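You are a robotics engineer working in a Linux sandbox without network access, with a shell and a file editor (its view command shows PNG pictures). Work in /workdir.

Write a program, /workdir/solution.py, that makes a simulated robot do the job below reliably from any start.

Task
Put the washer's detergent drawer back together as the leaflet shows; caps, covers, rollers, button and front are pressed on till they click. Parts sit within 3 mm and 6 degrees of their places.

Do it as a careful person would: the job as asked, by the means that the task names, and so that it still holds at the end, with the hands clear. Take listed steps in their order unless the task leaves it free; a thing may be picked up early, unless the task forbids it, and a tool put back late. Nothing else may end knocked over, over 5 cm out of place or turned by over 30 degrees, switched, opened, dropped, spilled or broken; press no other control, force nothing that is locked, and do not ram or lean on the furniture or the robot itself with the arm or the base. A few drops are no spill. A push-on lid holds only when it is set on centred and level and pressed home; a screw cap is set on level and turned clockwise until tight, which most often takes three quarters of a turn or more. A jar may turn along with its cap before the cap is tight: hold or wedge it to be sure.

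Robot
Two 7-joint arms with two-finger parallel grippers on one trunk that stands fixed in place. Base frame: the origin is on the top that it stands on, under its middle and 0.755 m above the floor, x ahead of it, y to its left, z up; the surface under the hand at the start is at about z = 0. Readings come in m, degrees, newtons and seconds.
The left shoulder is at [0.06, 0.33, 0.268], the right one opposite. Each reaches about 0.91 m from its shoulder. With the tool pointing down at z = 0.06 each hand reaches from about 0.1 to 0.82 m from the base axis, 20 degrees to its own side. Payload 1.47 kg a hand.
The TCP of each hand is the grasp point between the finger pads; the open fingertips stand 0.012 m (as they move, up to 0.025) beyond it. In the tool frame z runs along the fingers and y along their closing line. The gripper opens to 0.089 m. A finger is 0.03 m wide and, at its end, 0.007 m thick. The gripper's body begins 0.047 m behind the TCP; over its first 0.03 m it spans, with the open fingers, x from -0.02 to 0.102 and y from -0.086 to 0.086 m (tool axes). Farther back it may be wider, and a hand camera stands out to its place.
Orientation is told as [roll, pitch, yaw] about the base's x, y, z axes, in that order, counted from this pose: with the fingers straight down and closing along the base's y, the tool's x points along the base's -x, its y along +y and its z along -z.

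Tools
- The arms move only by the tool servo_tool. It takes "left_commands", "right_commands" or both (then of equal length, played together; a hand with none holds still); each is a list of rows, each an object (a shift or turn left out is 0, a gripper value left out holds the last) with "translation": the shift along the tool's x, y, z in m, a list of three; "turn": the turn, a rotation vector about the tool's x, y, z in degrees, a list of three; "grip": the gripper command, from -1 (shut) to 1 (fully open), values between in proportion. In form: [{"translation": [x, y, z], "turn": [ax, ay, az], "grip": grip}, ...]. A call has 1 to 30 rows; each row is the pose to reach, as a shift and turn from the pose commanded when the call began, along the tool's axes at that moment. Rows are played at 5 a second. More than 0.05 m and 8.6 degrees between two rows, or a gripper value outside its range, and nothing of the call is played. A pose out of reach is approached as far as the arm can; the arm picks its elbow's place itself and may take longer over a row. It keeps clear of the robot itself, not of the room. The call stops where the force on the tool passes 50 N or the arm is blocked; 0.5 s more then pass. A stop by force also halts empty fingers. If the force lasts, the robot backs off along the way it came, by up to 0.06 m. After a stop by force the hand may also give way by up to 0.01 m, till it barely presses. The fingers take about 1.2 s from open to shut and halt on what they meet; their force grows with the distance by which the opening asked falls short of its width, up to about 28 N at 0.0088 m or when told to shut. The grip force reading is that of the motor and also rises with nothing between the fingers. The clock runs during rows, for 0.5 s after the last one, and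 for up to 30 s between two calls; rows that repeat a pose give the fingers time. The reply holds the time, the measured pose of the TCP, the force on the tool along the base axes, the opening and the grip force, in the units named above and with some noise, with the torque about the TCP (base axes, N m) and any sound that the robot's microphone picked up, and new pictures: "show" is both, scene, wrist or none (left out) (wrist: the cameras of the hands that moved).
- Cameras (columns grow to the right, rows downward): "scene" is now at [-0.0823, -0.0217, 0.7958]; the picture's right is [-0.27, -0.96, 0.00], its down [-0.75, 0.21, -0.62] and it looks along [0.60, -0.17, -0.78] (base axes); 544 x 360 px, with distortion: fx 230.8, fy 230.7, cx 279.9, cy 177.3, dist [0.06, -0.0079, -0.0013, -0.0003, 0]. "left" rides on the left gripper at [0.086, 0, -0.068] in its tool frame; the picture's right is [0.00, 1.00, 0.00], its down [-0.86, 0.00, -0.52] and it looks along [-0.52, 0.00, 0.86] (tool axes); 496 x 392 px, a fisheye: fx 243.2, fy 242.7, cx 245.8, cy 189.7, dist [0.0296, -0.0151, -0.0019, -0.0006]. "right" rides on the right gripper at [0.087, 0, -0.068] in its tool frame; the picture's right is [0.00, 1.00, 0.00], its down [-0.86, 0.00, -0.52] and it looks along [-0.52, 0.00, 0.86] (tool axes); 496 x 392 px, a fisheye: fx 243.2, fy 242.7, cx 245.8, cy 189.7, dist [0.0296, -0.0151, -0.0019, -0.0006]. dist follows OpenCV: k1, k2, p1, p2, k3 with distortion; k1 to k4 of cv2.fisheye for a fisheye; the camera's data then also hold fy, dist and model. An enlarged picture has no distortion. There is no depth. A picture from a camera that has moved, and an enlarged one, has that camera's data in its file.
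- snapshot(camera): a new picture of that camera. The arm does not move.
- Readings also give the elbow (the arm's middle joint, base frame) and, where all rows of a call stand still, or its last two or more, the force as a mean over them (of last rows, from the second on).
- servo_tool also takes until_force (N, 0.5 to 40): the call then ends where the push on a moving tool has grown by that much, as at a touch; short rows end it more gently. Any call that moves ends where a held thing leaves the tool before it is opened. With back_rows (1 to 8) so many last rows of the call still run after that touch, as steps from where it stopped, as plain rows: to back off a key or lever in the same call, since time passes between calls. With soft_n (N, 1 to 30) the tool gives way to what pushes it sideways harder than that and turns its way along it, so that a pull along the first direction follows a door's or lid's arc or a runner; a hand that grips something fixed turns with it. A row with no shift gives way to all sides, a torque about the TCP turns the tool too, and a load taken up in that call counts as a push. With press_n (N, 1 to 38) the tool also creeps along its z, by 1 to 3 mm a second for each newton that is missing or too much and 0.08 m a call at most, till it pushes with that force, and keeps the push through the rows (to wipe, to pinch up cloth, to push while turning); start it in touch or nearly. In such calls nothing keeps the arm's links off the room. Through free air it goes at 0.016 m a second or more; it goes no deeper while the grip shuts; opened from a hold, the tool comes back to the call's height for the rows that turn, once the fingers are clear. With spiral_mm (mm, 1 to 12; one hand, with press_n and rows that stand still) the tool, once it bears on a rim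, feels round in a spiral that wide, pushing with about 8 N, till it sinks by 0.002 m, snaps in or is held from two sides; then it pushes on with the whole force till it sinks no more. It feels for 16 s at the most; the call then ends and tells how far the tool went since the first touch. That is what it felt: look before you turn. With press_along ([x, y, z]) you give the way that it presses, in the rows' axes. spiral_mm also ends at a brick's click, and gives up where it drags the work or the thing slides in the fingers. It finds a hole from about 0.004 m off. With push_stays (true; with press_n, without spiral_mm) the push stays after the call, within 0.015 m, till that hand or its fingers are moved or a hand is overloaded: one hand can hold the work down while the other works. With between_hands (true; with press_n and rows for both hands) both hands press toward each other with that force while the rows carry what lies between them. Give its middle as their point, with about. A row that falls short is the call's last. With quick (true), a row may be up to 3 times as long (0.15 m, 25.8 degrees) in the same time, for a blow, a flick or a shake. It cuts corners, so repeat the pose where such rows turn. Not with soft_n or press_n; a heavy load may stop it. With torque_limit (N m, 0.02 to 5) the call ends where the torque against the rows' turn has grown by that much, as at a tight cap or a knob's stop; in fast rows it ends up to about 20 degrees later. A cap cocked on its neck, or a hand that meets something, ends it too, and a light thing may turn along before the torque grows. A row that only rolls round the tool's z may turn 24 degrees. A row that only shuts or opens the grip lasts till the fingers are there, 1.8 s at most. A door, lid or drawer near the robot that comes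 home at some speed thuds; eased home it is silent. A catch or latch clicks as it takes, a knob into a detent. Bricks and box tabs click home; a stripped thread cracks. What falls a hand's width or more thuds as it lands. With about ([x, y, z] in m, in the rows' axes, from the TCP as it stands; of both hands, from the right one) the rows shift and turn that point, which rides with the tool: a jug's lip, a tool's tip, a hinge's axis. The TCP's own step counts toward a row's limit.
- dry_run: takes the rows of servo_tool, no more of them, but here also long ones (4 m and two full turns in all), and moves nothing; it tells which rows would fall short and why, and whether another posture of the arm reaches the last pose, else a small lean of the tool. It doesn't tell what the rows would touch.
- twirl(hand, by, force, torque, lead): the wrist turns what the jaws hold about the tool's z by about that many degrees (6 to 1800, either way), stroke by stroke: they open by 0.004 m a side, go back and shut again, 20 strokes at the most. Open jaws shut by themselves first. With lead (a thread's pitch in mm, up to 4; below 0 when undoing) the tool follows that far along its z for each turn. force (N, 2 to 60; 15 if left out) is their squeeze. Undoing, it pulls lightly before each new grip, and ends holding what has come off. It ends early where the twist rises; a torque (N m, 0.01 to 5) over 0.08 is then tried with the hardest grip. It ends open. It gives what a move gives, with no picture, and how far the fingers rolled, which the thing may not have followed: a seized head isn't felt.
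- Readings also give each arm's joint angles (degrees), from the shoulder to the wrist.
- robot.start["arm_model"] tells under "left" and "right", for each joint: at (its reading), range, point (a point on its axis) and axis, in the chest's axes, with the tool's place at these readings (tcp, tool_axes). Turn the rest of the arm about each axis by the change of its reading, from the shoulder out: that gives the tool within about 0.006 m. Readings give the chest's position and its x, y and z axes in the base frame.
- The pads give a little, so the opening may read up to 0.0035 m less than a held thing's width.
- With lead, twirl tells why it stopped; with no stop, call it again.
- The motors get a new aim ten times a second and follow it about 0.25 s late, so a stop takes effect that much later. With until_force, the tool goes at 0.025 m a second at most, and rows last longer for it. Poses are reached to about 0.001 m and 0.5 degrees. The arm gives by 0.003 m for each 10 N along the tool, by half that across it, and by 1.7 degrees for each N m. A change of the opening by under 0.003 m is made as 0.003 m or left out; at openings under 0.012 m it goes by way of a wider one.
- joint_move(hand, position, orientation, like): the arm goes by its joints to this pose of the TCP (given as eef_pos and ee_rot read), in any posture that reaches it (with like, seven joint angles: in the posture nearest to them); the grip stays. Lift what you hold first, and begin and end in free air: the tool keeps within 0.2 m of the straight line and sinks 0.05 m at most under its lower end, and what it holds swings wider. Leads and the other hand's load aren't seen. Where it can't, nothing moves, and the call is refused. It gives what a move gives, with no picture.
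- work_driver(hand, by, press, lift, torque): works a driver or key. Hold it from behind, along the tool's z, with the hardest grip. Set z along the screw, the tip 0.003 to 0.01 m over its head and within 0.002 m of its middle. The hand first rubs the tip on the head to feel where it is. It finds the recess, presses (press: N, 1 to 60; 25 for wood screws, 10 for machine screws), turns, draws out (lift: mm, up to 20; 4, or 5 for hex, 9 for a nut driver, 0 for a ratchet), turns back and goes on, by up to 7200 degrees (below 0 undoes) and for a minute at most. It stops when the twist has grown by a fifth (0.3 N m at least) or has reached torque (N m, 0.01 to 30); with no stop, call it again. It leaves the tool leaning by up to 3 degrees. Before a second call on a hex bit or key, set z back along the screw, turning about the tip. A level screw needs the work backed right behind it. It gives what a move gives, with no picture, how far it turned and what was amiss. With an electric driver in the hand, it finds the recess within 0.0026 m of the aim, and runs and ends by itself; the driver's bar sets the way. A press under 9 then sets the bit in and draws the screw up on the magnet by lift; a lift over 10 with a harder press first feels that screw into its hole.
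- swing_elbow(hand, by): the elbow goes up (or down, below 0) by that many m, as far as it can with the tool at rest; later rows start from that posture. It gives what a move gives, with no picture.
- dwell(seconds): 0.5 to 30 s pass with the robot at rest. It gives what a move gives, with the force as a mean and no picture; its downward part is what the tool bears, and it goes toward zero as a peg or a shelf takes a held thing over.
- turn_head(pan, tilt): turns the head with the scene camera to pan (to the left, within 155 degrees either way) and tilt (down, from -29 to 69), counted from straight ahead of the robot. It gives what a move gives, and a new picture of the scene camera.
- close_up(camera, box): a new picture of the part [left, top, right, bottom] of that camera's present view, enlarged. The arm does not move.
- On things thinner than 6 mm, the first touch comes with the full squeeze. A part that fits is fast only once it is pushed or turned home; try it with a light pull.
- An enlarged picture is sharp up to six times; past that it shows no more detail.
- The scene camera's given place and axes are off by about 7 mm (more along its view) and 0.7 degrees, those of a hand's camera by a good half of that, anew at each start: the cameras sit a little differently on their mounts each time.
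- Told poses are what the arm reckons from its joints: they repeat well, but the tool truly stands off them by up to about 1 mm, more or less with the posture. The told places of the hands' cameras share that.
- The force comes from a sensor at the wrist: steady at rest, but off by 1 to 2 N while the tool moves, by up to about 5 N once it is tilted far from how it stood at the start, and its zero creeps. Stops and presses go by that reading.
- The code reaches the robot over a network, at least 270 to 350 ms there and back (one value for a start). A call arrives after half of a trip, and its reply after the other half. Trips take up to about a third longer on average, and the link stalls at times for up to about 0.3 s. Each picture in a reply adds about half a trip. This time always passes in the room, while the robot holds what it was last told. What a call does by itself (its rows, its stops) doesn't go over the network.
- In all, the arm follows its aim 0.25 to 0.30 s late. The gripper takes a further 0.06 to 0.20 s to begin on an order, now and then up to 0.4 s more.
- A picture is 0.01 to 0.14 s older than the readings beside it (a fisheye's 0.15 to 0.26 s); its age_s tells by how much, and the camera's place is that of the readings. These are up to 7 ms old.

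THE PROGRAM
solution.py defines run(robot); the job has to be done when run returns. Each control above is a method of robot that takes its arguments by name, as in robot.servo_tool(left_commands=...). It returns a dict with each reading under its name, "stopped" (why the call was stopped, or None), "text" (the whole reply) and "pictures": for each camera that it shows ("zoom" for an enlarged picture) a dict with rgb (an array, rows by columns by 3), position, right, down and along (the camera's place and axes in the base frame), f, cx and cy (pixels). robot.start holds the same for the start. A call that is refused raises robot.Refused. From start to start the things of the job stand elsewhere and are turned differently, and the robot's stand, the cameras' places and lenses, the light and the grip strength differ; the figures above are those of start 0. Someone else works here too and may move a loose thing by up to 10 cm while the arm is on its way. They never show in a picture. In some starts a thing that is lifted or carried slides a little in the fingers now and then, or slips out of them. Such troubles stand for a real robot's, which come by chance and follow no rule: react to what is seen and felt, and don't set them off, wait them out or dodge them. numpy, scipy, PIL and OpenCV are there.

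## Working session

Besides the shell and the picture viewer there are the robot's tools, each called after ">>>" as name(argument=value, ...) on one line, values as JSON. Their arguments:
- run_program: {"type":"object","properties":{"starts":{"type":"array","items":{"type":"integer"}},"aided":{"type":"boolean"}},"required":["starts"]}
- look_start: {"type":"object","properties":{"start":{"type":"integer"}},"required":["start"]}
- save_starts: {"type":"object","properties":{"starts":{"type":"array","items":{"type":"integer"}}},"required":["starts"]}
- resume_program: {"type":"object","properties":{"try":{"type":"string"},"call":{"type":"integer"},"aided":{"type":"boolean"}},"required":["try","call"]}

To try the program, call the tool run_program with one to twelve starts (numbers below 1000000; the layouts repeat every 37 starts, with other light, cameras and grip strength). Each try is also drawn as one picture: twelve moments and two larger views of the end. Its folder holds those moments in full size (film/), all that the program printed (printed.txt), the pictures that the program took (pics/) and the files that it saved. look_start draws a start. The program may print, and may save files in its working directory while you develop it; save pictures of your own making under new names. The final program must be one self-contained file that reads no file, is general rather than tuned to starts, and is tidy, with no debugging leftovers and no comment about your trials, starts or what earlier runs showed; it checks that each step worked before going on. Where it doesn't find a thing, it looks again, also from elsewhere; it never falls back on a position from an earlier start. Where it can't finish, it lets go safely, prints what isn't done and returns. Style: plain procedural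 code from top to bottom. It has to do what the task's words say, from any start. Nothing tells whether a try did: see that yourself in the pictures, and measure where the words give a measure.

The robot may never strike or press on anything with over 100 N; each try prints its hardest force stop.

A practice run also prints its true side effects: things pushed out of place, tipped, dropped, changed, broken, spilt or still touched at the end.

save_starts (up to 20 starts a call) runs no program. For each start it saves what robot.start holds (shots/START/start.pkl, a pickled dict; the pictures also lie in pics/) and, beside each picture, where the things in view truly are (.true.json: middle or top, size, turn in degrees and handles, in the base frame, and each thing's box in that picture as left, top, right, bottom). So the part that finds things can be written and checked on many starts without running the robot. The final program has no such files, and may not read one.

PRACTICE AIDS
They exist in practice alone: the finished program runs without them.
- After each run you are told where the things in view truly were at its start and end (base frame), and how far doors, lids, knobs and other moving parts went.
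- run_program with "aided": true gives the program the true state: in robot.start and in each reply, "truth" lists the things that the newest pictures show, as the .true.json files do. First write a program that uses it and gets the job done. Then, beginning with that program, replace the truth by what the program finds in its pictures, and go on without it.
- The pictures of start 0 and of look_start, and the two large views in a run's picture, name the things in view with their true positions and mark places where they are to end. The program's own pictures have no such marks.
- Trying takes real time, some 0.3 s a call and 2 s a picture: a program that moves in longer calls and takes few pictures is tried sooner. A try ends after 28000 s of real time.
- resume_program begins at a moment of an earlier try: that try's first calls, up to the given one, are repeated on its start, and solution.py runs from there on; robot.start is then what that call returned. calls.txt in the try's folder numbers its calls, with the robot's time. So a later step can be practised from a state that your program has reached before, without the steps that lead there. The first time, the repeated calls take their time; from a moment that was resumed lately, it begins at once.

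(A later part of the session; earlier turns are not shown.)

```bash
cd /workdir; cat src/c_vision.py src/d_things.py
```

```text
# ---------------------------------------------------------------------------------- seeing

# Ranges of hue, saturation and value.
COLOURS = {
    "blue": ((193, 245), (0.12, 2), (0.06, 2)), "yellow": ((37, 78), (0.27, 2), (0.12, 2)),
    "orange": ((19, 40), (0.33, 2), (0.33, 2)), "red": ((-20, 16), (0.42, 2), (0.12, 2)),
    "teal": ((147, 196), (0.27, 2), (0.1, 2)), "grey": ((-99, 399), (-1, 0.26), (0.17, 0.8)),
    "black": ((-99, 399), (-1, 0.3), (-1, 0.47)), "white": ((-99, 399), (-1, 0.24), (0.27, 2)),
    "green": ((95, 150), (0.2, 2), (0.08, 2))}
LEVEL = np.array([1, 1, 0, 0, 0, 1])


def eye_pose(view):
    return view["told"] @ lenses[view["camera"]]["correction"]


def project(view, points):
    seen = carry(inv(eye_pose(view)), points)
    return view["centre"] + view["f"] * seen[..., :2] / np.maximum(seen[..., 2:], 1)


def rays(view, pixels):
    return np.c_[(pixels - view["centre"]) / view["f"], np.ones(len(pixels))] @ eye_pose(view)[:3, :3].T


def pixel_size(view, point):
    return carry(inv(eye_pose(view)), point)[2] / view["f"]


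def in_picture(view, pixels, border=6):
    return ((pixels > border) & (pixels < np.array(view["rgb"].shape[1::-1]) - 1 - border)).all(-1)


def smooth(view):
    if "smooth" not in view:
        view["smooth"] = cv2.GaussianBlur(view["rgb"].astype(np.float32), (0, 0), 0.9)
    return view["smooth"]


def likeness(view, colour):
    """For each pixel: 1 if it has this colour, 0.5 if it may have it in shade or glare, else 0."""
    if colour not in view:
        picture = smooth(view) / np.float32(255 * lenses[view["camera"]]["white"])
        hue, saturation, value = cv2.split(cv2.cvtColor(picture, cv2.COLOR_RGB2HSV))
        beyond = np.array([np.maximum(low - channel, channel - high) / soft for channel, (low, high), soft
                           in zip(((hue + 60) % 360 - 60, saturation, value), COLOURS[colour], (6, 0.1, 0.1))])
        view[colour] = sum(np.clip(give - beyond, 0, 1).prod(0) for give in (0.5, 1.8)) / 2
    return view[colour]


def edge_distances(view):
    """For each of eight directions, how many pixels it is to the next edge that faces that way."""
    if "edges" not in view:
        gx, gy = (cv2.Sobel(smooth(view), cv2.CV_32F, 1 - i, i, scale=1 / 4) for i in (0, 1))
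        xx, xy, yy = (cv2.GaussianBlur((a * b).sum(2), (0, 0), 0.8) for a, b in ((gx, gx), (gx, gy), (gy, gy)))
        strength, angle = np.hypot(xx - yy, 2 * xy) ** 0.5, np.arctan2(2 * xy, xx - yy) / 2
        rows, columns = np.indices(strength.shape, dtype=np.float32)
        ridge = strength > max(5, 2.5 * np.median(strength))
        for side in (-1, 1):
            ridge &= strength >= cv2.remap(strength, columns + side * np.cos(angle), rows + side * np.sin(angle), cv2.INTER_LINEAR)
        view["edges"] = np.array([cv2.distanceTransform(
            1 - (ridge & (np.cos(2 * (angle - way * np.pi / 8)) > 0.7)).astype(np.uint8), cv2.DIST_L2, 3) for way in range(8)])
    return view["edges"]


def in_sight(view, points, others):
    """Which points lie in the picture, hidden neither by the robot nor by the other things."""
    eye = eye_pose(view)[:3, 3]
    seen = in_picture(view, project(view, points))
    for shape, pose in view["robot"] + list(others):
        back = inv(pose)
        if not inside(shape, carry(back, eye[None]))[0]:
            seen[seen] = ~screened(shape, carry(back, points[seen]), carry(back, eye))
    return seen


def outline(shape, pose, view, others=(), most=700):
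    """The shape's visible edge points (in its own frame), their pixels and the edges' normals in the picture."""
    eye = carry(inv(pose), eye_pose(view)[:3, 3])
    points, along = [shape["points"]], [shape["along"]]
    for x, y, r0, r1, z0, z1 in shape["drums"][shape["drums"][:, 2] == shape["drums"][:, 3]]:
        toward = np.degrees(np.arctan2(eye[1] - y, eye[0] - x))
        half = np.degrees(np.arccos(min(1, r0 / (1e-6 + np.hypot(eye[0] - x, eye[1] - y)))))
        for side in (-1, 1):
            points.append(np.array([[x, y, z] for z in steps(z0, z1, shape["step"])]) + r0 * bearing(toward + side * half))
            along.append(np.tile(Z, (len(points[-1]), 1)))
    points, along = np.vstack(points), np.vstack(along)
    keep = np.flatnonzero(in_picture(view, project(view, carry(pose, points)))
                          & (norm(np.cross(along, unit(points - eye)), axis=1) > 0.25))
    keep = keep[::1 + len(keep) // (2 * most)]
    keep = keep[~screened(shape, points[keep], eye)]
    keep = keep[in_sight(view, carry(pose, points[keep]), others)]
    pixels = project(view, carry(pose, points[keep]))
    run = unit(project(view, carry(pose, points[keep] + 0.3 * along[keep])) - pixels)
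    return points[keep], pixels, run[:, ::-1] * [-1, 1]


def probes(shape, pose, view, others=(), most=130):
    """Edge points with their directions, and points just inside and just outside the shape's image."""
    points, pixels, normals = outline(shape, pose, view, others, most)
    eye, points = eye_pose(view), carry(pose, points)
    ways = np.arctan2(normals[:, 1], normals[:, 0])
    across = normals @ eye[:3, :2].T
    size = pixel_size(view, carry(pose, shape["middle"]))
    beside = []
    for gap, wanted in (max(1.2, 1.2 * size), True), (max(2.5, 3 * size), False):
        both = np.vstack([points + gap * across, points - gap * across])
        far = carry(inv(pose), 3 * both - 2 * eye[:3, 3])
        beside.append(both[screened(shape, far, carry(inv(pose), eye[:3, 3]), 0) == wanted])
    inner, outer = beside[0][::2], beside[1]
    return points, ways, inner, outer[in_sight(view, outer, others)]


def agreement(view, colour, probe, motions, tolerance):
    """How well edges and colour bear out the probes after each of these motions."""
    points, ways, inner, outer = probe
    if min(len(points), len(inner)) < 6:
        return np.zeros(len(motions))
    to_eye = (inv(eye_pose(view)) @ motions)[:, :3].astype(np.float32)
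    seen = to_eye[:, :, :3] @ np.vstack([points, inner, outer]).T.astype(np.float32) + to_eye[:, :, 3:]
    scale = view["f"] / np.maximum(seen[:, 2], 1)
    height, width = view["rgb"].shape[:2]
    columns = (seen[:, 0] * scale + (view["centre"][0] + 0.5)).clip(0, width - 1).astype(np.int32)
    rows = (seen[:, 1] * scale + (view["centre"][1] + 0.5)).clip(0, height - 1).astype(np.int32)
    count, turn = len(points), to_eye[:, :2, :3] @ eye_pose(view)[:3, :2]
    roll = np.arctan2(turn[:, 1, :1] - turn[:, 0, 1:], turn[:, 0, :1] + turn[:, 1, 1:])
    ways = ((ways + roll) * (8 / np.pi) + 16.5).astype(np.int32) & 7
    reach = max(1.5, tolerance / pixel_size(view, points.mean(0)))
    on_edge = np.maximum(0, 1 - (edge_distances(view)[ways, rows[:, :count], columns[:, :count]] / reach) ** 2).mean(1)
    like = likeness(view, colour)[rows[:, count:], columns[:, count:]]
    return on_edge + 0.6 * like[:, :len(inner)].mean(1) - 0.4 * like[:, len(inner):].sum(1) / max(1, len(outer))


def nudged(basis, twists):
    """The motions that shift and turn by these twists along and about the axes of the basis."""
    return basis @ frame(twists[..., :3], twists[..., 3:]) @ inv(basis)


def hunt(shape, colour, pose, views, slack, basis=None, others=(), tries=700):
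    """The pose near the given one that agrees best with the views; slack says how far each of six motions may go."""
    basis = frame(carry(pose, shape["middle"])) if basis is None else basis
    dice, slack = np.random.default_rng(0), np.asarray(slack, float)
    marks = [probes(shape, pose, view, others) for view in views]
    sway = max(slack[:3].max(), np.radians(slack[3:].max()) * shape["radius"] / 2)
    twists = np.zeros((1, 6))
    for scale in 1, 0.4, 0.16, 0.07:
        twists = np.vstack([twists, twists[dice.integers(len(twists), size=tries)] + scale * slack * dice.normal(size=(tries, 6))])
        motions = nudged(basis, twists)
        score = np.mean([agreement(view, colour, probe, motions, 0.7 * scale * sway) for view, probe in zip(views, marks)], 0)
        score -= 0.01 * ((twists / np.maximum(slack, 1e-6)) ** 2).sum(1)
        twists = twists[np.argsort(-score)[:12]]
    return nudged(basis, twists[0]) @ pose


def match(shape, pose, view, others, reach):
    """For each visible edge point, the picture's edge within reach (pixels): points, pixels, normals and weights."""
    points, pixels, normals = outline(shape, pose, view, others)
    if not len(points):
        return points, pixels, normals, np.zeros(0)
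    offsets = np.arange(-reach - 1.5, reach + 1.6, 0.5)
    profile = 0
    for aside in -3, -1.5, 0, 1.5, 3:
        spots = ((pixels + aside * normals[:, ::-1] * [1, -1])[:, None] + offsets[:, None] * normals[:, None]).astype(np.float32)
        profile = profile + cv2.remap(smooth(view), spots[..., 0], spots[..., 1], cv2.INTER_LINEAR, borderMode=cv2.BORDER_REPLICATE) / 5
    slope = norm(profile[:, 4:] - profile[:, :-4], axis=2)
    offsets = offsets[3:-3]
    peaks = np.where((slope[:, 1:-1] > slope[:, :-2]) & (slope[:, 1:-1] >= slope[:, 2:]), slope[:, 1:-1], 0)
    best, each = (peaks * np.exp(-1.4 * (offsets / reach) ** 2)).argmax(1), np.arange(len(points))
    before, top, after = (slope[each, best + i] for i in range(3))
    found = offsets[best] + np.clip(0.25 * (before - after) / np.minimum(before - 2 * top + after, -1e-6), -0.25, 0.25)
    return points, pixels + found[:, None] * normals, normals, np.clip((peaks[each, best] - 4) / 10, 0, 1)


def solve(pose, views, matches, slack, basis, scatter, lens_slack=np.zeros(6)):
    """The twist of the thing, and of the camera on its mount, that lays the edge points best on their matches."""
    slack = np.r_[slack, lens_slack]
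    free, twist = slack > 0, np.zeros(12)
    for _ in range(5):
        normal, pull = np.diag(1 / slack[free] ** 2), -twist[free] / slack[free] ** 2
        for view, (points, pixels, normals, weights) in zip(views, matches):
            to_eye = inv(eye_pose(view) @ frame(twist[6:9], twist[9:]))
            seen = carry(to_eye @ nudged(basis, twist[:6]) @ pose, points)
            flat, axes = seen[:, :2] / seen[:, 2:], to_eye @ basis
            miss = ((pixels - view["centre"] - view["f"] * flat) * normals).sum(1)
            slope = view["f"] / seen[:, 2:] * np.c_[normals, -(normals * flat).sum(1)]
            change = np.c_[slope @ axes[:3, :3], np.radians(np.cross(seen - axes[:3, 3], slope) @ axes[:3, :3]),
                           -slope, -np.radians(np.cross(seen, slope))][:, free]
            weights = weights / (1 + (miss / scatter) ** 2) * min(1, 150 / max(1, len(miss)))
            normal, pull = normal + change.T @ (weights[:, None] * change), pull + change.T @ (weights * miss)
        twist[free] += np.linalg.solve(normal, pull)
    return twist


def refine(shape, pose, views, slack, basis=None, others=()):
    """Draws the pose onto the edges in the views."""
    basis = frame(carry(pose, shape["middle"])) if basis is None else basis
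    fitted = pose
    for reach in 1.5, 0.9, 0.6:
        pixels = [max(2 + reach, reach / pixel_size(view, carry(pose, shape["middle"]))) for view in views]
        matches = [match(shape, fitted, view, others, within) for view, within in zip(views, pixels)]
        fitted = nudged(basis, solve(pose, views, matches, slack, basis, np.mean(pixels) / 4)[:6]) @ pose
    return fitted


def support(shape, colour, pose, views, others=()):
    """From 0 to 1, the share of the shape's visible edges that the views show, lessened where its colour is missing."""
    shares, counts = [], []
    for view in views:
        near = max(1, 0.5 / pixel_size(view, carry(pose, shape["middle"])))
        points, pixels, normals, weights = match(shape, pose, view, others, 2.5 * near)
        inner = probes(shape, pose, view, others)[2]
        if min(len(points), len(inner)) >= 12:
            miss = norm(pixels - project(view, carry(pose, points)), axis=1)
            columns, rows = np.round(project(view, inner)).astype(int).clip(0, np.array(view["rgb"].shape[1::-1]) - 1).T
            coloured = likeness(view, colour)[rows, columns].mean()
            shares.append(np.mean(np.minimum(1, 2 * weights) * (miss < near)) * min(1, coloured / 0.72))
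            counts.append(len(points))
    return float(np.average(shares, weights=counts)) if shares else 0.0


def fit(shape, colour, pose, views, slack, basis=None, others=()):
    """The best pose near the given one, and its support."""
    pose = refine(shape, hunt(shape, colour, pose, views, slack, basis, others), views, slack, basis, others)
    return pose, support(shape, colour, pose, views, others)


def patches(view, colour, radius, grid):
    """Lines of sight, about grid mm apart, through each patch of the colour that is large enough for this radius."""
    ahead = rays(view, np.array([view["rgb"].shape[1::-1]]) / 2)[0]
    size = eye_pose(view)[2, 3] / max(0.3, -ahead[2]) / view["f"]
    stride = max(1, int(grid / size))
    mask = cv2.morphologyEx((likeness(view, colour) > 0.7).astype(np.uint8), cv2.MORPH_OPEN, np.ones((2, 2)))
    _, labels, stats, _ = cv2.connectedComponentsWithStats(cv2.dilate(mask, np.ones((stride + 2, stride + 2))))
    for label in 1 + np.argsort(-stats[1:, cv2.CC_STAT_AREA])[:14]:
        if stats[label, cv2.CC_STAT_AREA] * size ** 2 > 0.12 * radius ** 2:
            sights = rays(view, stride * np.argwhere(labels[::stride, ::stride] == label)[:, ::-1])
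            yield sights[sights[:, 2] < -0.2]


def candidates(shape, colour, view, heights, attitudes, rolls, others, within, most):
    """Poses at which the shape may lie, with its middle at one of the heights and in the circle (point, radius) within.
    attitudes(sight) lists the ways it may be turned; each is also rolled about the line of sight by the rolls."""
    grid, eye, found = np.clip(shape["radius"] / 9, 2.5, 7), eye_pose(view)[:3, 3], []
    for sights in patches(view, colour, shape["radius"], grid):
        for height in heights:
            spots = eye + sights * ((height - eye[2]) / sights[:, 2:])
            spots = spots[norm((spots - within[0])[:, :2], axis=1) < within[1]]
            spots = spots[in_sight(view, spots, others)]
            if len(spots) < 3:
                continue
            spots = spots[::1 + len(spots) * len(rolls) // 8000]
            centre = spots[norm(spots - spots.mean(0), axis=1).argmin()]
            sight = unit(centre - eye)
            motions = (frame(spots)[:, None] @ frame(turn=np.outer(rolls, sight)) @ frame(-centre)).reshape(-1, 4, 4)
            for attitude in attitudes(sight):
                pose = frame(centre) @ attitude @ frame(-shape["middle"])
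                score = agreement(view, colour, probes(shape, pose, view, most=70), motions, 1.3 * grid)
                found += [(score[i], motions[i] @ pose) for i in np.argsort(-score)[:3]]
    chosen = []
    for _, pose in sorted(found, key=lambda entry: -entry[0]):
        if len(chosen) < most and all(apart(shape, pose, other) > 3 * grid for other in chosen):
            chosen.append(pose)
    return chosen


def apart(shape, pose, other):
    """How far the shape's skin at most lies from where it is in the other pose."""
    points = shape["skin"][::1 + len(shape["skin"]) // 40]
    return norm(carry(pose, points) - carry(other, points), axis=1).max()


# ---------------------------------------------------------------------------------- the things

things = {}     # by name: shape, colour, pose (None while unknown) and, for parts, how they are fitted
held = {}       # the part in the hand: its name, its hold (the tool's pose in its frame) and the opening


def thing(shape, colour, repeat):
    """repeat: the turn about its z after which it looks the same (0 if it is round)."""
    return {"shape": shape, "colour": colour, "repeat": repeat, "pose": None, "host": None, "fitted": False}


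def part(shape, colour, repeat, host, seat, entry, grip, pinches, rests, heel=0, gape=None):
    """seat: its place on its host. entry: the height over the seat at which it meets the host.
    grip: how it is held for fitting: fingertips' place, yaw and width.
    pinches: where else it can be held: an axis to close along and the box between the pads.
    rests: how it can be set down: its upward axis, the turns it still needs then, and how far it may tilt.
    heel: half its length, if it goes in one end first. gape: the fingers' opening for pressing it, if it has to click."""
    return dict(thing(shape, colour, repeat), host=host, seat=frame(seat), entry=entry, grip=grip, pinches=pinches,
                rests=rests, heel=heel, gape=gape, clicked=False, missed=[])


def divider(shape, colour, x, y):
    half = shape["boxes"][0, 1, 1]
    pinches = [(0, box(-1.5, 1.5, -12.8, 12.8, 38, 60)), (1, box(-1.5, 1.5, -12.8, 12.8, 40, 60)),
               (0, box(-1.5, 1.5, -half, half, 4, 38)), (1, box(-1.5, 1.5, -half, half, 4, 38)), (2, box(-1.5, 1.5, -12.8, 12.8, 0, 60))]
    return part(shape, colour, 180, "drawer", (x, y, 4), 38, ((0, 0, 41), 90, 3), pinches, [(Z, 0, 1), (X, 1, 80), (-X, 1, 80)])


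def cup(colour, y):
    body = box(-50, 50, -21.4, 21.4, 0, 52)
    rests = [(Z, 0, 20), (X, 1, 6), (-X, 1, 6), (Y, 2, 20), (-Y, 2, 20), (-Z, 2, 20)]
    return part(CUP, colour, 360, "drawer", (46, y, 4), 38, ((0, 0, 40.5), 0, 42.8), [(1, body), (2, body)], rests, heel=50)


def cap(colour):
    pinches = [(1, box(-1.5, 1.5, -9, 9, 2, 60)), (2, box(-6, 6, -6, 6, 0, 62))]
    return part(CAP, colour, 0, colour + " cup", (-28, 0, 8), 34, ((0, 0, 46), 0, 18), pinches, [(Z, 0, 1), (X, 1, 6), (-X, 1, 6)], gape=0)


def cover(colour):
    plate, tab = box(-28, 28, -21.5, 21.5, 7, 9.5), box(-15, 15, -2, 2, 9.5, 26)
    pinches = [(0, plate), (1, plate), (0, tab), (1, tab), (2, box(-15, 15, -2, 2, 0, 26))]
    rests = [(Z, 0, 55)] + [(axis, 1, 45) for axis in (X, -X, Y, -Y)] + [(-Z, 2, 45)]
    return part(COVER, colour, 180, colour + " cup", (22, 0, 45), 7, ((0, 0, 11), 0, 4), pinches, rests, heel=25, gape=0)


def button():
    pinches = [(1, box(-1.5, 1.5, -15, 15, 17.6, 26.7)), (1, box(-1.5, 1.5, -11, 11, 0, 17)), (2, box(-8, 8, -8, 8, 0, 28))]
    rests = [(Z, 0, 15), (X, 1, 15), (-X, 1, 15), (-Z, 2, 15)]
    return part(BUTTON, "orange", 0, "drawer", (-65, 53, 34), 13, ((0, 0, 13), 0, 30), pinches, rests, gape=0)


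def roller(y):
    pinches = [(1, box(-1.5, 1.5, -12, 12, 0, 14)), (2, box(-8, 8, -8, 8, 0, 14))]
    rests = [(Z, 0, 30), (-Z, 0, 30), (X, 1, 3), (-X, 1, 3)]
    return part(ROLLER, "black", 0, "drawer", (-116, y, 24), 15, ((0, 0, 1.5), 0, 24), pinches, rests, gape=11)


def front():
    body = box(-11, 11, -88, 88, 0, 70)
    rests = [(Z, 0, 1), (Y, 1, 1), (-Y, 1, 1), (X, 2, 20), (-X, 2, 20), (-Z, 2, 1)]
    return part(FRONT, "white", 360, "drawer", (112, 0, 5), 29, ((0, 0, 46), 90, 22), [(0, body), (2, body)], rests, gape=0)


def parts_in_order():
    """The parts, in the leaflet's order."""
    return {"red divider": divider(NARROW_DIVIDER, "red", -55, -53), "grey divider": divider(WIDE_DIVIDER, "grey", -70, 0),
            "teal divider": divider(WIDE_DIVIDER, "teal", 20, 0), "blue cup": cup("blue", 53), "yellow cup": cup("yellow", -53),
            "blue cap": cap("blue"), "yellow cap": cap("yellow"), "blue cover": cover("blue"), "yellow cover": cover("yellow"),
            "button": button(), "left roller": roller(59), "right roller": roller(-59), "front": front()}


def others(*names):
    """Shapes and poses of all known things but the named ones."""
    return [(one["shape"], one["pose"]) for name, one in things.items() if name not in names and one["pose"] is not None]


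def riders(name):
    """The parts that have been fitted to this thing, and to those."""
    return [rider for other, one in things.items() if one["host"] == name and one["fitted"] for rider in [other] + riders(other)]


def set_pose(name, pose):
    """Notes where the thing is now; what is fitted to it goes along."""
    for rider in riders(name):
        things[rider]["pose"] = pose @ inv(things[name]["pose"]) @ things[rider]["pose"]
    things[name]["pose"] = pose


def centre(name):
    return carry(things[name]["pose"], things[name]["shape"]["middle"])


def seat(name):
    return things[things[name]["host"]]["pose"] @ things[name]["seat"]


def at_seat(name):
    """Whether the part is where it belongs, but for the last press."""
    one = things[name]
    error = inv(seat(name)) @ one["pose"]
    repeat = one["repeat"] or 1
    return (norm(carry(error, one["shape"]["middle"]) - one["shape"]["middle"]) < (2.5 if one["gape"] is None else 4)
            and tilt_of(error) < 5 and abs((yaw_of(error) + repeat / 2) % repeat - repeat / 2) < 5)


def floor_at(point):
    """The height of the table, or of the tray's or drawer's floor, under the point."""
    for shape, pose in others():
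        if (shape is TRAY or shape is DRAWER) and (np.abs(carry(inv(pose), point)[:2]) < shape["boxes"][0, 1, :2]).all():
            return shape["boxes"][0, 1, 2]
    return 0


def settled(name, pose):
    """The pose without what is noise or makes no difference: flat where it is nearly flat, and a round part's y level."""
    one = things[name]
    shape, middle = one["shape"], carry(pose, one["shape"]["middle"])
    if shape is ROLLER and tilt_of(pose) > 90:
        pose = pose @ about(shape["middle"], frame(turn=180 * X))
    if not one["repeat"] and 3.5 < tilt_of(pose) < 176.5:
        pose = pose @ spin(np.degrees(np.arctan2(pose[2, 1], pose[2, 0])))
    upward = max(np.vstack([pose[:3, :3].T, -pose[:3, :3].T]), key=lambda axis: axis[2])
    if angle_between(upward, Z) < 3.5:
        pose = about(middle, aligning(upward, Z)) @ pose
    gap = carry(pose, shape["skin"])[:, 2].min() - floor_at(middle)
    return raised(pose, -gap) if gap < 2.5 else pose


def obstacles(*names):
    """Points on all known things but the named ones, floors left out."""
    points = np.vstack([np.zeros((0, 3))] + [carry(pose, shape["skin"]) for shape, pose in others(*names)])
    return points[points[:, 2] > 5.6]


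def clearance(pose, width, points, hand=HAND):
    """The gap between the hand and wrist at this tool pose and the nearest of the points, 20 at the most."""
    gap = norm(points - wrist(hand, pose), axis=1).min(initial=85) - 65
    points, boxes = carry(inv(pose), points), np.array(hand_boxes(width))
    points = points[(points[:, 2] < 45) & (np.abs(points[:, 1]) < 110) & (np.abs(points[:, 0] - 30) < 92)][:, None]
    return np.maximum(boxes[:, 0] - points, points - boxes[:, 1]).max(2).min(initial=gap)


def lowest(pose, width):
    """The height of the hand's lowest point at this tool pose, with a margin for all but the fingers."""
    heights = (np.array(hand_boxes(width)) * pose[2, :3]).min(1).sum(1)
    return pose[2, 3] + min(heights[:3].min() - 6, heights[3:].min())


# ---------------------------------------------------------------------------------- travelling


def overhead(*poses):
    """The height of the TCP at which the hand, and what it holds, passes over all parts in each of these poses."""
    top = max([75] + [carry(pose, shape["skin"])[:, 2].max() for shape, pose in others("leaflet", held.get("name"))])
    bottoms = [lowest(pose, 40) - pose[2, 3] for pose in poses]
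    if held:
        bottoms += [carry(pose @ inv(held["hold"]), things[held["name"]]["shape"]["skin"])[:, 2].min() - pose[2, 3] for pose in poses]
    return top + 13 - min(bottoms)


def aloft(pose, height=None):
    """The pose, raised to this height if it is lower; without one, so far that it is over all parts."""
    return raised(pose, max(0, (height or overhead(pose)) - pose[2, 3]))


def go(*goals, **options):
    """Moves the working hand and keeps track of what it holds. Returns whether it touched something."""
    try:
        touched = move(HAND, *goals, **options)
    finally:
        if held:
            things[held["name"]]["pose"] = tool(HAND) @ inv(held["hold"])
    if held and opening(HAND) < held["width"] - 1.5:
        raise RuntimeError("it has slipped out of the fingers")
    return touched


def travel(goal, width=None):
    """Goes up till it is over all parts, across, and down to the goal."""
    here, way = aims[HAND], [goal]
    if norm(here[:2, 3] - goal[:2, 3]) + norm(turn_of(inv(here) @ goal)) > 12:
        height = overhead(here, *route(HAND, here, way))
        way = [aloft(here, height)] * int(here[2, 3] < height - 1) + [aloft(goal, height)] * int(goal[2, 3] < height - 1) + way
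    go(*way, width=width, pace=24 if held else 42)
    missed = offset(goal, tool(HAND))
    trim_aim(HAND)
    if missed > 8:
        raise RuntimeError("the arm has fallen short")
```

```bash
cd /workdir; cat src/e_finding.py src/f_plans.py
```

```text
# ---------------------------------------------------------------------------------- finding

SEEN = 0.4      # the least support with which a thing counts as seen
SWEEP = [np.array([530, y, 20.0]) for y in (-200, -490, 90)]    # where the camera is aimed to cover the table


def refit(name, views, slack, basis=None):
    one = things[name]
    return fit(one["shape"], one["colour"], one["pose"], views, slack, basis, others(name))


def search_upright(name, views, within):
    """Poses at which the thing may stand, each with its support in the views, the best first."""
    shape, colour, repeat = (things[name][key] for key in ("shape", "colour", "repeat"))
    around, large = others(name, *riders(name)), shape["radius"] > 120
    turns = [spin(yaw) for yaw in range(0, repeat or 1, 5 if shape["radius"] > 80 else 10)]
    poses = candidates(shape, colour, views[0], [shape["middle"][2] + (0 if large else 4)], lambda sight: turns, [0], around, within, 6)
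    if repeat == 360:
        poses += [pose @ about(shape["middle"], spin(180)) for pose in poses[:2]]
    found = []
    for pose in poses:
        pose, seen = fit(shape, colour, pose, views[:1], [5, 5, 5, 0.5, 0.5, 3] if large else [3, 3, 0, 0, 0, 5 * bool(repeat)], others=around)
        also = [fit(shape, colour, pose, [view], [2, 2, 0, 0, 0, bool(repeat)], others=around)[1] for view in views[1:]]
        found.append((pose, np.mean([seen] + also)))
    return sorted(found, key=lambda entry: -entry[1])


def search_tumbled(name, views, heights, within):
    """Poses at which the part may lie in any way, each with its support in the views, the best first."""
    shape, colour, repeat = (things[name][key] for key in ("shape", "colour", "repeat"))
    around = others(name)
    sides = [np.sin(np.radians(polar)) * bearing(azimuth) + np.cos(np.radians(polar)) * Z for polar in range(0, 181, 18)
             for azimuth in (steps(0, repeat, 20 / max(0.01, np.sin(np.radians(polar)))) if repeat else [0])]
    poses = candidates(shape, colour, views[0], heights, lambda sight: [aligning(side, sight) for side in sides],
                       np.arange(0, 360, 12), around, within, 16)
    found = []
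    for pose in poses:
        for seen_in, slack in (views[:1], [3, 3, 8, 8, 8, 5]), (views, [1, 1, 12, 3, 3, 2]), (views, [1.5, 1.5, 1.5, 4, 4, 4]):
            middle = carry(pose, shape["middle"])
            pose, seen = fit(shape, colour, pose, seen_in, slack, frame(middle) @ aligning(Z, middle - eye_pose(views[0])[:3, 3]), around)
        found.append((pose, seen))
    return sorted(found, key=lambda entry: -entry[1])


def recess_shows(pose, views):
    """Above 0 if the views show the front's dark recess where this pose has it, below 0 if they show none there."""
    evidence = 0
    for view in views:
        shades = []
        for spots in [(11, y, 20) for y in range(-42, 43, 6)], [(11, y, 20) for y in (-78, -70, -62, 62, 70, 78)]:
            spots = carry(pose, spots)
            columns, rows = project(view, spots[in_sight(view, spots, others("front"))]).astype(int).T
            shades.append(smooth(view)[rows, columns].mean(1))
        if min(map(len, shades)) >= 3 and angle_between(pose[:3, 0], eye_pose(view)[:3, 3] - carry(pose, (11, 0, 20))) < 80:
            evidence += 0.8 - np.median(shades[0]) / np.median(shades[1])
    return evidence


def right_way_round(name, pose, views):
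    """Of the pose and those half a turn from it, which look much alike, the one that the views bear out, and its support."""
    shape, colour = things[name]["shape"], things[name]["colour"]
    poses = sorted((pose @ about(shape["middle"], frame(turn=180 * axis)) for axis in (0 * X, X, Y, Z)), key=tilt_of)
    if shape is FRONT:
        poses = [max(poses, key=lambda one: recess_shows(one, views))]
    found = [fit(shape, colour, one, views, [1.5, 1.5, 1.5, 2, 2, 2], others=others(name)) for one in poses]
    return max(found, key=lambda entry: (entry[1] - 0.25) * sum(len(outline(shape, entry[0], view, others(name))[0]) for view in views))


def best(found):
    return max(found, key=lambda entry: entry[1], default=(None, 0))


def possible(name, pose):
    """Whether the part can lie so: not in the table, nor where another of its shape is."""
    shape = things[name]["shape"]
    return carry(pose, shape["skin"])[:, 2].min() > -6 and not any(
        other is shape and norm(carry(place, shape["middle"]) - carry(pose, shape["middle"])) < 6 for other, place in others(name))


def recognise(name, views, within, sure):
    """The part's best pose in the circle and its support. The search ends with a support that is sure."""
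    one, around = things[name], others(name)
    guesses = [one["pose"], seat(name) if things[one["host"]]["pose"] is not None else None]
    found = [fit(one["shape"], one["colour"], pose, views, [2, 2, 2, 2, 2, 2], others=around) for pose in guesses if pose is not None]
    found = [entry for entry in found if possible(name, entry[0])]
    if best(found)[1] < sure:
        found += [fit(one["shape"], one["colour"], pose, views, [1.5, 1.5, 1.5, 2, 2, 2], others=around)
                  for pose, _ in search_upright(name, views, within)[:3]]
    for first, heights in (0, [12, 34]), (1, [20, 56]), (2, [8, 42]):
        if first < len(views) and best(found)[1] < (min(sure, 0.55) if first else sure):
            found += search_tumbled(name, views[first:] + views[:first], heights, within)
    pose, seen = best([entry for entry in found if possible(name, entry[0])])
    if seen > SEEN / 2 and one["repeat"] == 360:
        pose, seen = right_way_round(name, pose, views)
    note(name, "recognised", round(seen, 2), sorted((round(entry[1], 2) for entry in found), reverse=True)[:5])
    return (settled(name, pose), seen) if seen > 0 else (None, 0)


def views_of(point, radius, distance, slant, count=3):
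    """Close-ups of the ball around the point from so many sides."""
    views, around = [], obstacles(held.get("name"))
    for yaws in (180, 150, 210), (270, 300, 240, 320), (90, 60, 120, 40):
        poses = [aloft(viewpoint(point, distance, outward(HAND, point) + yaw, slant - lean / 2, lean)) for lean in (0, 20, 40) for yaw in yaws]
        poses = [pose for pose in poses if reaches(HAND, pose) and clearance(pose, FULL_WIDTH, around) > 8]
        if poses and len(views) < count:
            travel(poses[0], width=None if held else FULL_WIDTH)
            views.append(look(HAND, point, radius))
    return views


def inspect(name, point, radius):
    """Looks closely for the part around the point, and at its neighbours there. Returns whether it is there."""
    one, point = things[name], np.r_[point[:2], 20]
    views = views_of(point, radius + one["shape"]["radius"], 215, 28)
    if not views:
        return False
    last, one["pose"] = one["pose"], None
    for other, neighbour in things.items():
        if neighbour["host"] and neighbour["pose"] is not None and not neighbour["fitted"] and norm(centre(other) - point) < radius + 30:
            pose, seen = recognise(other, views, (centre(other), 60), 0.5)
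            if seen > SEEN:
                neighbour["pose"] = pose
    one["pose"] = last
    pose, seen = recognise(name, views, (point, radius), 0.9)
    one["pose"] = pose if seen > SEEN else None
    note(name, "inspected", point.round(), round(seen, 2), off_truth(name), draw=(views[0], [name]))
    return seen > SEEN


def find(name):
    """Looks for the part where it was last, then around there, then all over the table."""
    spots = list(SWEEP)
    if things[name]["pose"] is not None:
        last = centre(name)
        if inspect(name, last, 70):
            return
        spots = [np.r_[last[:2], 20]] + sorted(spots, key=lambda spot: norm(spot - last))
    for spot in spots + [spot + shift for shift in (130 * X, -130 * X) for spot in SWEEP] + [SWEEP[1] - 200 * Y, SWEEP[2] + 150 * Y]:
        views = views_of(spot, 230, 330, 22, 2)
        pose, seen = recognise(name, views, (spot, 230), 0.6) if views else (None, 0)
        if seen > 0.7 * SEEN:
            things[name]["pose"] = pose
            if inspect(name, centre(name), 35):
                return
    raise RuntimeError("it is nowhere to be seen")


def find_drawer():
    """Looks for the drawer, from high above the table. Returns the views that show it."""
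    for spot in SWEEP:
        travel(aloft(viewpoint(spot, 400, outward(HAND, spot) + 170, 8, 0)))
        views = [look(HAND, spot, 300)]
        pose, seen = best(search_upright("drawer", views, (spot, 300)))
        note("drawer found", round(seen, 2))
        if seen > SEEN:
            set_pose("drawer", pose)
            return views
    raise RuntimeError("the drawer is nowhere to be seen")


def follow_drawer(views, slack=2):
    """Notes where the views show the drawer now. Returns whether they show it."""
    pose, seen = refit("drawer", views, [slack, slack, 0.4, 0.15, 0.15, slack / 2])
    note("drawer", round(seen, 2), delta(things["drawer"]["pose"], pose))
    if seen > SEEN:
        set_pose("drawer", pose)
    return seen > SEEN


def calibrate(camera, views, drawer_slack, lens_slack):
    """Finds how the camera sits on its mount from views of the drawer. Returns the drawer's support then."""
    lens, pose, around = lenses[camera], things["drawer"]["pose"], others("drawer")
    shift = max(1, 1.3 * lens_slack[0], np.radians(lens_slack[3]) * norm(eye_pose(views[0])[:3, 3] - pose[:3, 3]))
    matches = [match(DRAWER, refit("drawer", [view], [shift] * 3 + [lens_slack[3]] * 3)[0], view, around, 2.5) for view in views]
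    if drawer_slack:
        pose = frame(pose[:3, 3] * [1, 1, 0], yaw_of(pose) * Z)
    for scatter in 6, 1, 0.7:
        basis = frame(pose[:3, 3])
        twist = solve(pose, views, matches, drawer_slack * LEVEL, basis, scatter, lens_slack)
        pose = nudged(basis, twist[:6]) @ pose
        lens["correction"] = lens["correction"] @ frame(twist[6:9], twist[9:])
        matches = [match(DRAWER, pose, view, around, 2.5) for view in views]
    set_pose("drawer", pose)
    return support(DRAWER, "white", pose, views, around)


def balance(view):
    """Takes the camera's colour cast from the drawer, which is grey."""
    pixels = project(view, carry(things["drawer"]["pose"], DRAWER["skin"] * [0.7, 0.7, 0] + 30 * Z))
    columns, rows = np.round(pixels[in_picture(view, pixels)]).astype(int).T
    colours = smooth(view)[rows, columns]
    lenses[view["camera"]]["white"] = np.median(colours / colours.mean(1, keepdims=True), 0)
    for colour in COLOURS:
        view.pop(colour, None)


def head_view(point):
    """A close-up of the head's camera, lined up with the drawer as the hand's camera has it, in a list; none if the drawer is hidden."""
    view, before = look("scene", point, 100), lenses["scene"]["correction"]
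    seen = calibrate("scene", [view], 0, [0, 0, 0, 0.15, 0.15, 0])
    note("head", round(seen, 2), delta(before, lenses["scene"]["correction"]))
    if seen > SEEN:
        return [view]
    lenses["scene"]["correction"] = before
    return []


def calibrate_cameras():
    """Measures the drawer from all sides, and with it the hand's and the head's camera."""
    for _ in range(3):
        views = find_drawer()
        for yaw, slant, lean, distance in (250, 25, 0, 300), (180, 5, -15, 230), (110, 25, 0, 300), (150, 35, 12, 250):
            pose = viewpoint(centre("drawer"), distance, yaw, slant, lean)
            if reaches(HAND, pose):
                travel(pose)
                views.insert(0, look(HAND, centre("drawer"), 150))
        lenses[HAND]["correction"] = lenses["scene"]["correction"] = np.eye(4)
        seen = calibrate(HAND, views, 20, [5, 5, 5, 0.6, 0.6, 0.6])
        note("calibrated", round(seen, 2), delta(np.eye(4), lenses[HAND]["correction"]), off_truth("drawer"))
        if min(support(DRAWER, "white", things["drawer"]["pose"], [view]) for view in views) > 0.8 * SEEN:
            balance(views[len(views) // 2])
            travel(viewpoint(SWEEP[1], 330, 160, 22))
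            view = look("scene", centre("drawer"), 150)
            seen = calibrate("scene", [view], 0, [7, 7, 12, 0.7, 0.7, 0.7])
            note("head", round(seen, 2), delta(np.eye(4), lenses["scene"]["correction"]))
            balance(view)
            return
    raise RuntimeError("the drawer can't be measured")


def survey(names):
    """Finds the trays, the parts that stand on them, and the holders in which the dividers stand."""
    zones = []
    for spot in SWEEP[1:]:
        views, tray = views_of(spot, 220, 330, 22, 2), f"tray {len(zones)}"
        things[tray] = thing(TRAY, "green", 180)
        pose, seen = best(search_upright(tray, views, (spot, 200)))
        if seen > SEEN / 2:
            things[tray]["pose"] = frame(pose[:3, 3] * [1, 1, 0], yaw_of(pose) * Z)
        note(tray, round(seen, 2), pose[:3, 3].round(), round(yaw_of(pose)))
        zones.append((views, (spot, 220)))
    for name in sorted(names, key=lambda name: (-things[name]["shape"]["radius"], things[name]["colour"] == "grey")):
        pose, seen, views = best([(None, 0, [])] + [(pose, seen, views) for views, within in zones for pose, seen in search_upright(name, views, within)
                                                    if possible(name, pose) and floor_at(pose[:3, 3]) > 4])
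        if seen > SEEN:
            things[name]["pose"] = settled(name, right_way_round(name, pose, views)[0] if name == "front" else pose)
            if "divider" in name:
                things["holder of " + name] = dict(thing(HOLDER, "green", 180), pose=things[name]["pose"])
        note(name, round(seen, 2), off_truth(name))
    for views, _ in zones:
        note(draw=(views[0], list(things)))


# ---------------------------------------------------------------------------------- planning


def roomy(width):
    """The least opening at which the fingers pass a thing of this width."""
    return max(12, width + 6)


def floor_under(pose, width):
    """The height of the higher of the floors under the two fingertips."""
    return max(floor_at(carry(pose, (0, side * (width / 2 + 4), fingertip(width)))) for side in (-1, 1))


def take_cost(name, take, width, around, own):
    """How awkward it is to take the part at this tool pose; None if it can't be done."""
    if not (reaches(HAND, take) and reaches(HAND, raised(take, 100))):
        return None
    if clearance(take, width + 1, own) < 0 or clearance(take, roomy(width), own) < 0:
        return None
    room = clearance(take, roomy(width), around)
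    way = (raised(drawn_back(take, 28), height) for height in (0, 20, 45))
    if room < 0.5 or any(clearance(pose, roomy(width), np.vstack([around, own])) < 0.5 for pose in way):
        return None
    return max(0, 6 - room) + 8 * sum(offset(take, missed) < 25 for missed in things[name]["missed"]) + twist_cost(take)


def twist_cost(pose):
    """How far the wrist is from the middle of its ranges."""
    return abs(stance(HAND, pose)[6] - outward(HAND, pose[:3, 3]) - 180) / 90 + lean_of(pose) / 25


def surroundings(name):
    """Points on the things near the part, and on the part itself."""
    around = obstacles(name)
    return around[norm(around - centre(name), axis=1) < 400], carry(things[name]["pose"], things[name]["shape"]["skin"])


def usual_holds(name):
    """Ways to take the part from above by its proper grip: cost, hold and width."""
    one, points = things[name], surroundings(name)
    tips, yaw, width = one["grip"]
    for turn in range(0, 360, 180 if one["repeat"] else 15):
        for shift in (-4, 4) if one["shape"] is ROLLER else (0,):
            hold = tool_pose(tips, yaw + turn) @ frame((shift, 0, -fingertip(width)))
            take = one["pose"] @ hold
            if lean_of(take) < 40 and lowest(take, width) > floor_under(take, width) + 0.5:
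                cost = take_cost(name, take, width, *points)
                if cost is not None:
                    yield cost, hold, width


def pinch_holds(name):
    """All other ways to take the part as it lies: cost, hold and width."""
    one, points = things[name], surroundings(name)
    for axis, corners in one["pinches"]:
        corners, spans = np.array(corners), [steps(low, high, 1) for low, high in zip(*corners)]
        width, spans[axis] = np.ptp(corners[:, axis]), [corners[:, axis].mean()]
        face = np.stack(np.meshgrid(*spans), -1).reshape(-1, 3)
        for turn in range(0, 360, 30 if axis == 1 and not one["repeat"] else 360):
            pose = one["pose"] @ spin(turn)
            for closing in pose[:3, axis] * [[1], [-1]][:2 if one["repeat"] or axis == 2 else 1]:
                if abs(closing[2]) < (0.7 if one["repeat"] or axis == 2 else 0.3):
                    attitude, down = np.eye(4), unit(closing[2] * closing - Z)
                    attitude[:3, :3] = np.c_[np.cross(closing, down), closing, down]
                    for lean in 0, 15, -15, 25, -25, 35, -35, 45, 55, 65:
                        yield from pinches_along(name, attitude @ frame(turn=lean * Y), carry(pose, face), width, points)


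def pinches_along(name, attitude, face, width, points):
    """For a few lines of approach at this attitude of the tool, the deepest pinch on the face: cost, hold and width."""
    across, sideways, along = (face @ attitude[:3, :3]).T
    for line in across.mean() + np.array([0, -1, 1, -2, 2]) * max(6.5, np.ptp(across) / 5):
        between = np.abs(across - line) < 14.5
        if not between.any():
            continue
        for depth in 22, 14, 8, 4:
            take = attitude @ frame((line, sideways[0], along[between].min() + depth - fingertip(width)))
            take = drawn_back(take, max(0, floor_under(take, width) + 0.4 - min(lowest(take, width), lowest(take, roomy(width)))) / -take[2, 2])
            pad = face[between & (along < take[:3, 3] @ take[:3, 2] + fingertip(width))]
            cost = take_cost(name, take, width, *points) if len(pad) >= 5 else None
            if cost is not None:
                lever = norm(pad.mean(0) - centre(name)) * things[name]["shape"]["radius"] / 1200
                yield cost + 12 / np.sqrt(len(pad)) + lever, inv(things[name]["pose"]) @ take, width
                break


def release_height(name, put, width, around):
    """How far over its seat the fingers have to let the part go; None if they can't bring it far enough."""
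    heights = range(0, max(1, things[name]["entry"] - 14), 2) if things[name]["shape"] is not FRONT else [0]
    return next((height for height in heights if all(clearance(raised(put, height + more), roomy(width), around) > 1 for more in (0, 15))), None)


def fitting_plan(name, holds):
    """The best of the holds with which the part can be fitted: hold, width, and its turn on its seat. None if there is none."""
    one, target, around, options = things[name], seat(name), obstacles(name), []
    for cost, hold, width in holds:
        for turned in (spin(turn) for turn in range(0, 360, one["repeat"] or 15)):
            put = target @ turned @ hold
            if lean_of(put) < (46 if one["gape"] is None else 27) and reaches(HAND, put) and reaches(HAND, raised(put, 80)):
                swing = abs(stance(HAND, put)[6] - stance(HAND, one["pose"] @ hold)[6])
                options.append((cost + twist_cost(put) + lean_of(put) / 15 + swing / 120, hold, width, turned))
    plans = []
    for cost, hold, width, turned in sorted(options, key=lambda option: option[0])[:1500]:
        if plans and cost > min(plan[0] for plan in plans):
            break
        put = target @ turned @ hold
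        short = release_height(name, put, width, around)
        if short is not None:
            plans.append((cost + short / 5 + 2 * max(0, 2.5 - clearance(raised(put, short), roomy(width), around)), hold, width, turned))
    return min(plans, key=lambda plan: plan[0])[1:] if plans else None


def ways_to_rest(name, hold, width):
    """How the part can be set down from this hold: cost and its pose with the floor at z = 0. The nearer to upright, the cheaper."""
    shape = things[name]["shape"]
    for upward, turns, give in things[name]["rests"]:
        pose = aligning(upward, Z) @ frame(-shape["middle"])
        lean = lean_of(pose @ hold)
        tilt = min(give, max(0, lean - 25))
        pose = frame(turn=tilt * unit(np.cross((pose @ hold)[:3, 2], -Z))) @ pose
        pose = raised(pose, -carry(pose, shape["skin"])[:, 2].min())
        if lean - tilt < 66 and lowest(pose @ hold, roomy(width)) > 0.3:
            yield 30 * turns + (lean - tilt) / 12 + tilt / 8, pose


def free_spots(name):
    """Places on the trays and between them, the nearest and roomiest first, and a search tree of what stands around."""
    trays = [pose for shape, pose in others() if shape is TRAY] + [things["drawer"]["pose"]]
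    corners = np.vstack([carry(pose, [(x, y, 0) for x in (-100, 100) for y in (-115, 115)]) for pose in trays])
    spots = np.stack(np.meshgrid(*[steps(low, high, 20) for low, high in zip(corners.min(0), corners.max(0))]), -1).reshape(-1, 3)
    spots = spots[(np.abs(carry(inv(trays[-1]), spots)) > [130, 80, 1]).any(1)]
    tree = cKDTree(obstacles(name)[:, :2])
    room = tree.query(spots[:, :2])[0]
    order = np.argsort(norm(spots - centre(name), axis=1) / 8 - np.minimum(room, 75))
    chosen = []
    for spot in spots[order][room[order] > 30]:
        if reaches(HAND, tool_pose(spot + 120 * Z, outward(HAND, spot) + 180)) and all(norm(spot - other) > 45 for other in chosen):
            chosen.append(spot)
    return [spot + floor_at(spot) * Z for spot in chosen[:24]], tree


def place_to_rest(name, hold, width, resting, spots, tree, around):
    """The part's pose on the best free spot at which it can be set down in this way; None if there is none."""
    one, options = things[name], []
    before = stance(HAND, one["pose"] @ hold)[6]
    for rank, spot in enumerate(spots):
        for pose in (frame(spot, yaw * Z) @ resting for yaw in range(0, 360, 30)):
            put = pose @ hold
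            if reaches(HAND, put) and reaches(HAND, raised(put, 100)):
                pointing_away = max(0, pose[:3, 2] @ bearing(outward(HAND, spot)))
                options.append((rank / 5 + twist_cost(put) + abs(stance(HAND, put)[6] - before) / 90 + 4 * pointing_away, pose))
    for _, pose in sorted(options, key=lambda option: option[0]):
        if tree.query(carry(pose, one["shape"]["skin"][::5])[:, :2])[0].min() > 14 and all(
                clearance(drawn_back(pose @ hold, back), width + 14, around) > 5 for back in (0, 28)):
            return pose
    return None


def resting_plans(name, holds):
    """Ways to take the part and set it down nearer to upright, the best first: hold, width and its pose then."""
    options = [(cost + more, hold, width, resting) for cost, hold, width in holds for more, resting in ways_to_rest(name, hold, width)]
    spots, tree = free_spots(name)
    around, hopeless = obstacles(name), []
    for _, hold, width, resting in sorted(options, key=lambda option: option[0]):
        if len(hopeless) < 40 and all(offset(resting @ hold, other) > 12 for other in hopeless):
            pose = place_to_rest(name, hold, width, resting, spots, tree, around)
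            if pose is not None:
                yield hold, width, pose
            hopeless.append(resting @ hold)
```

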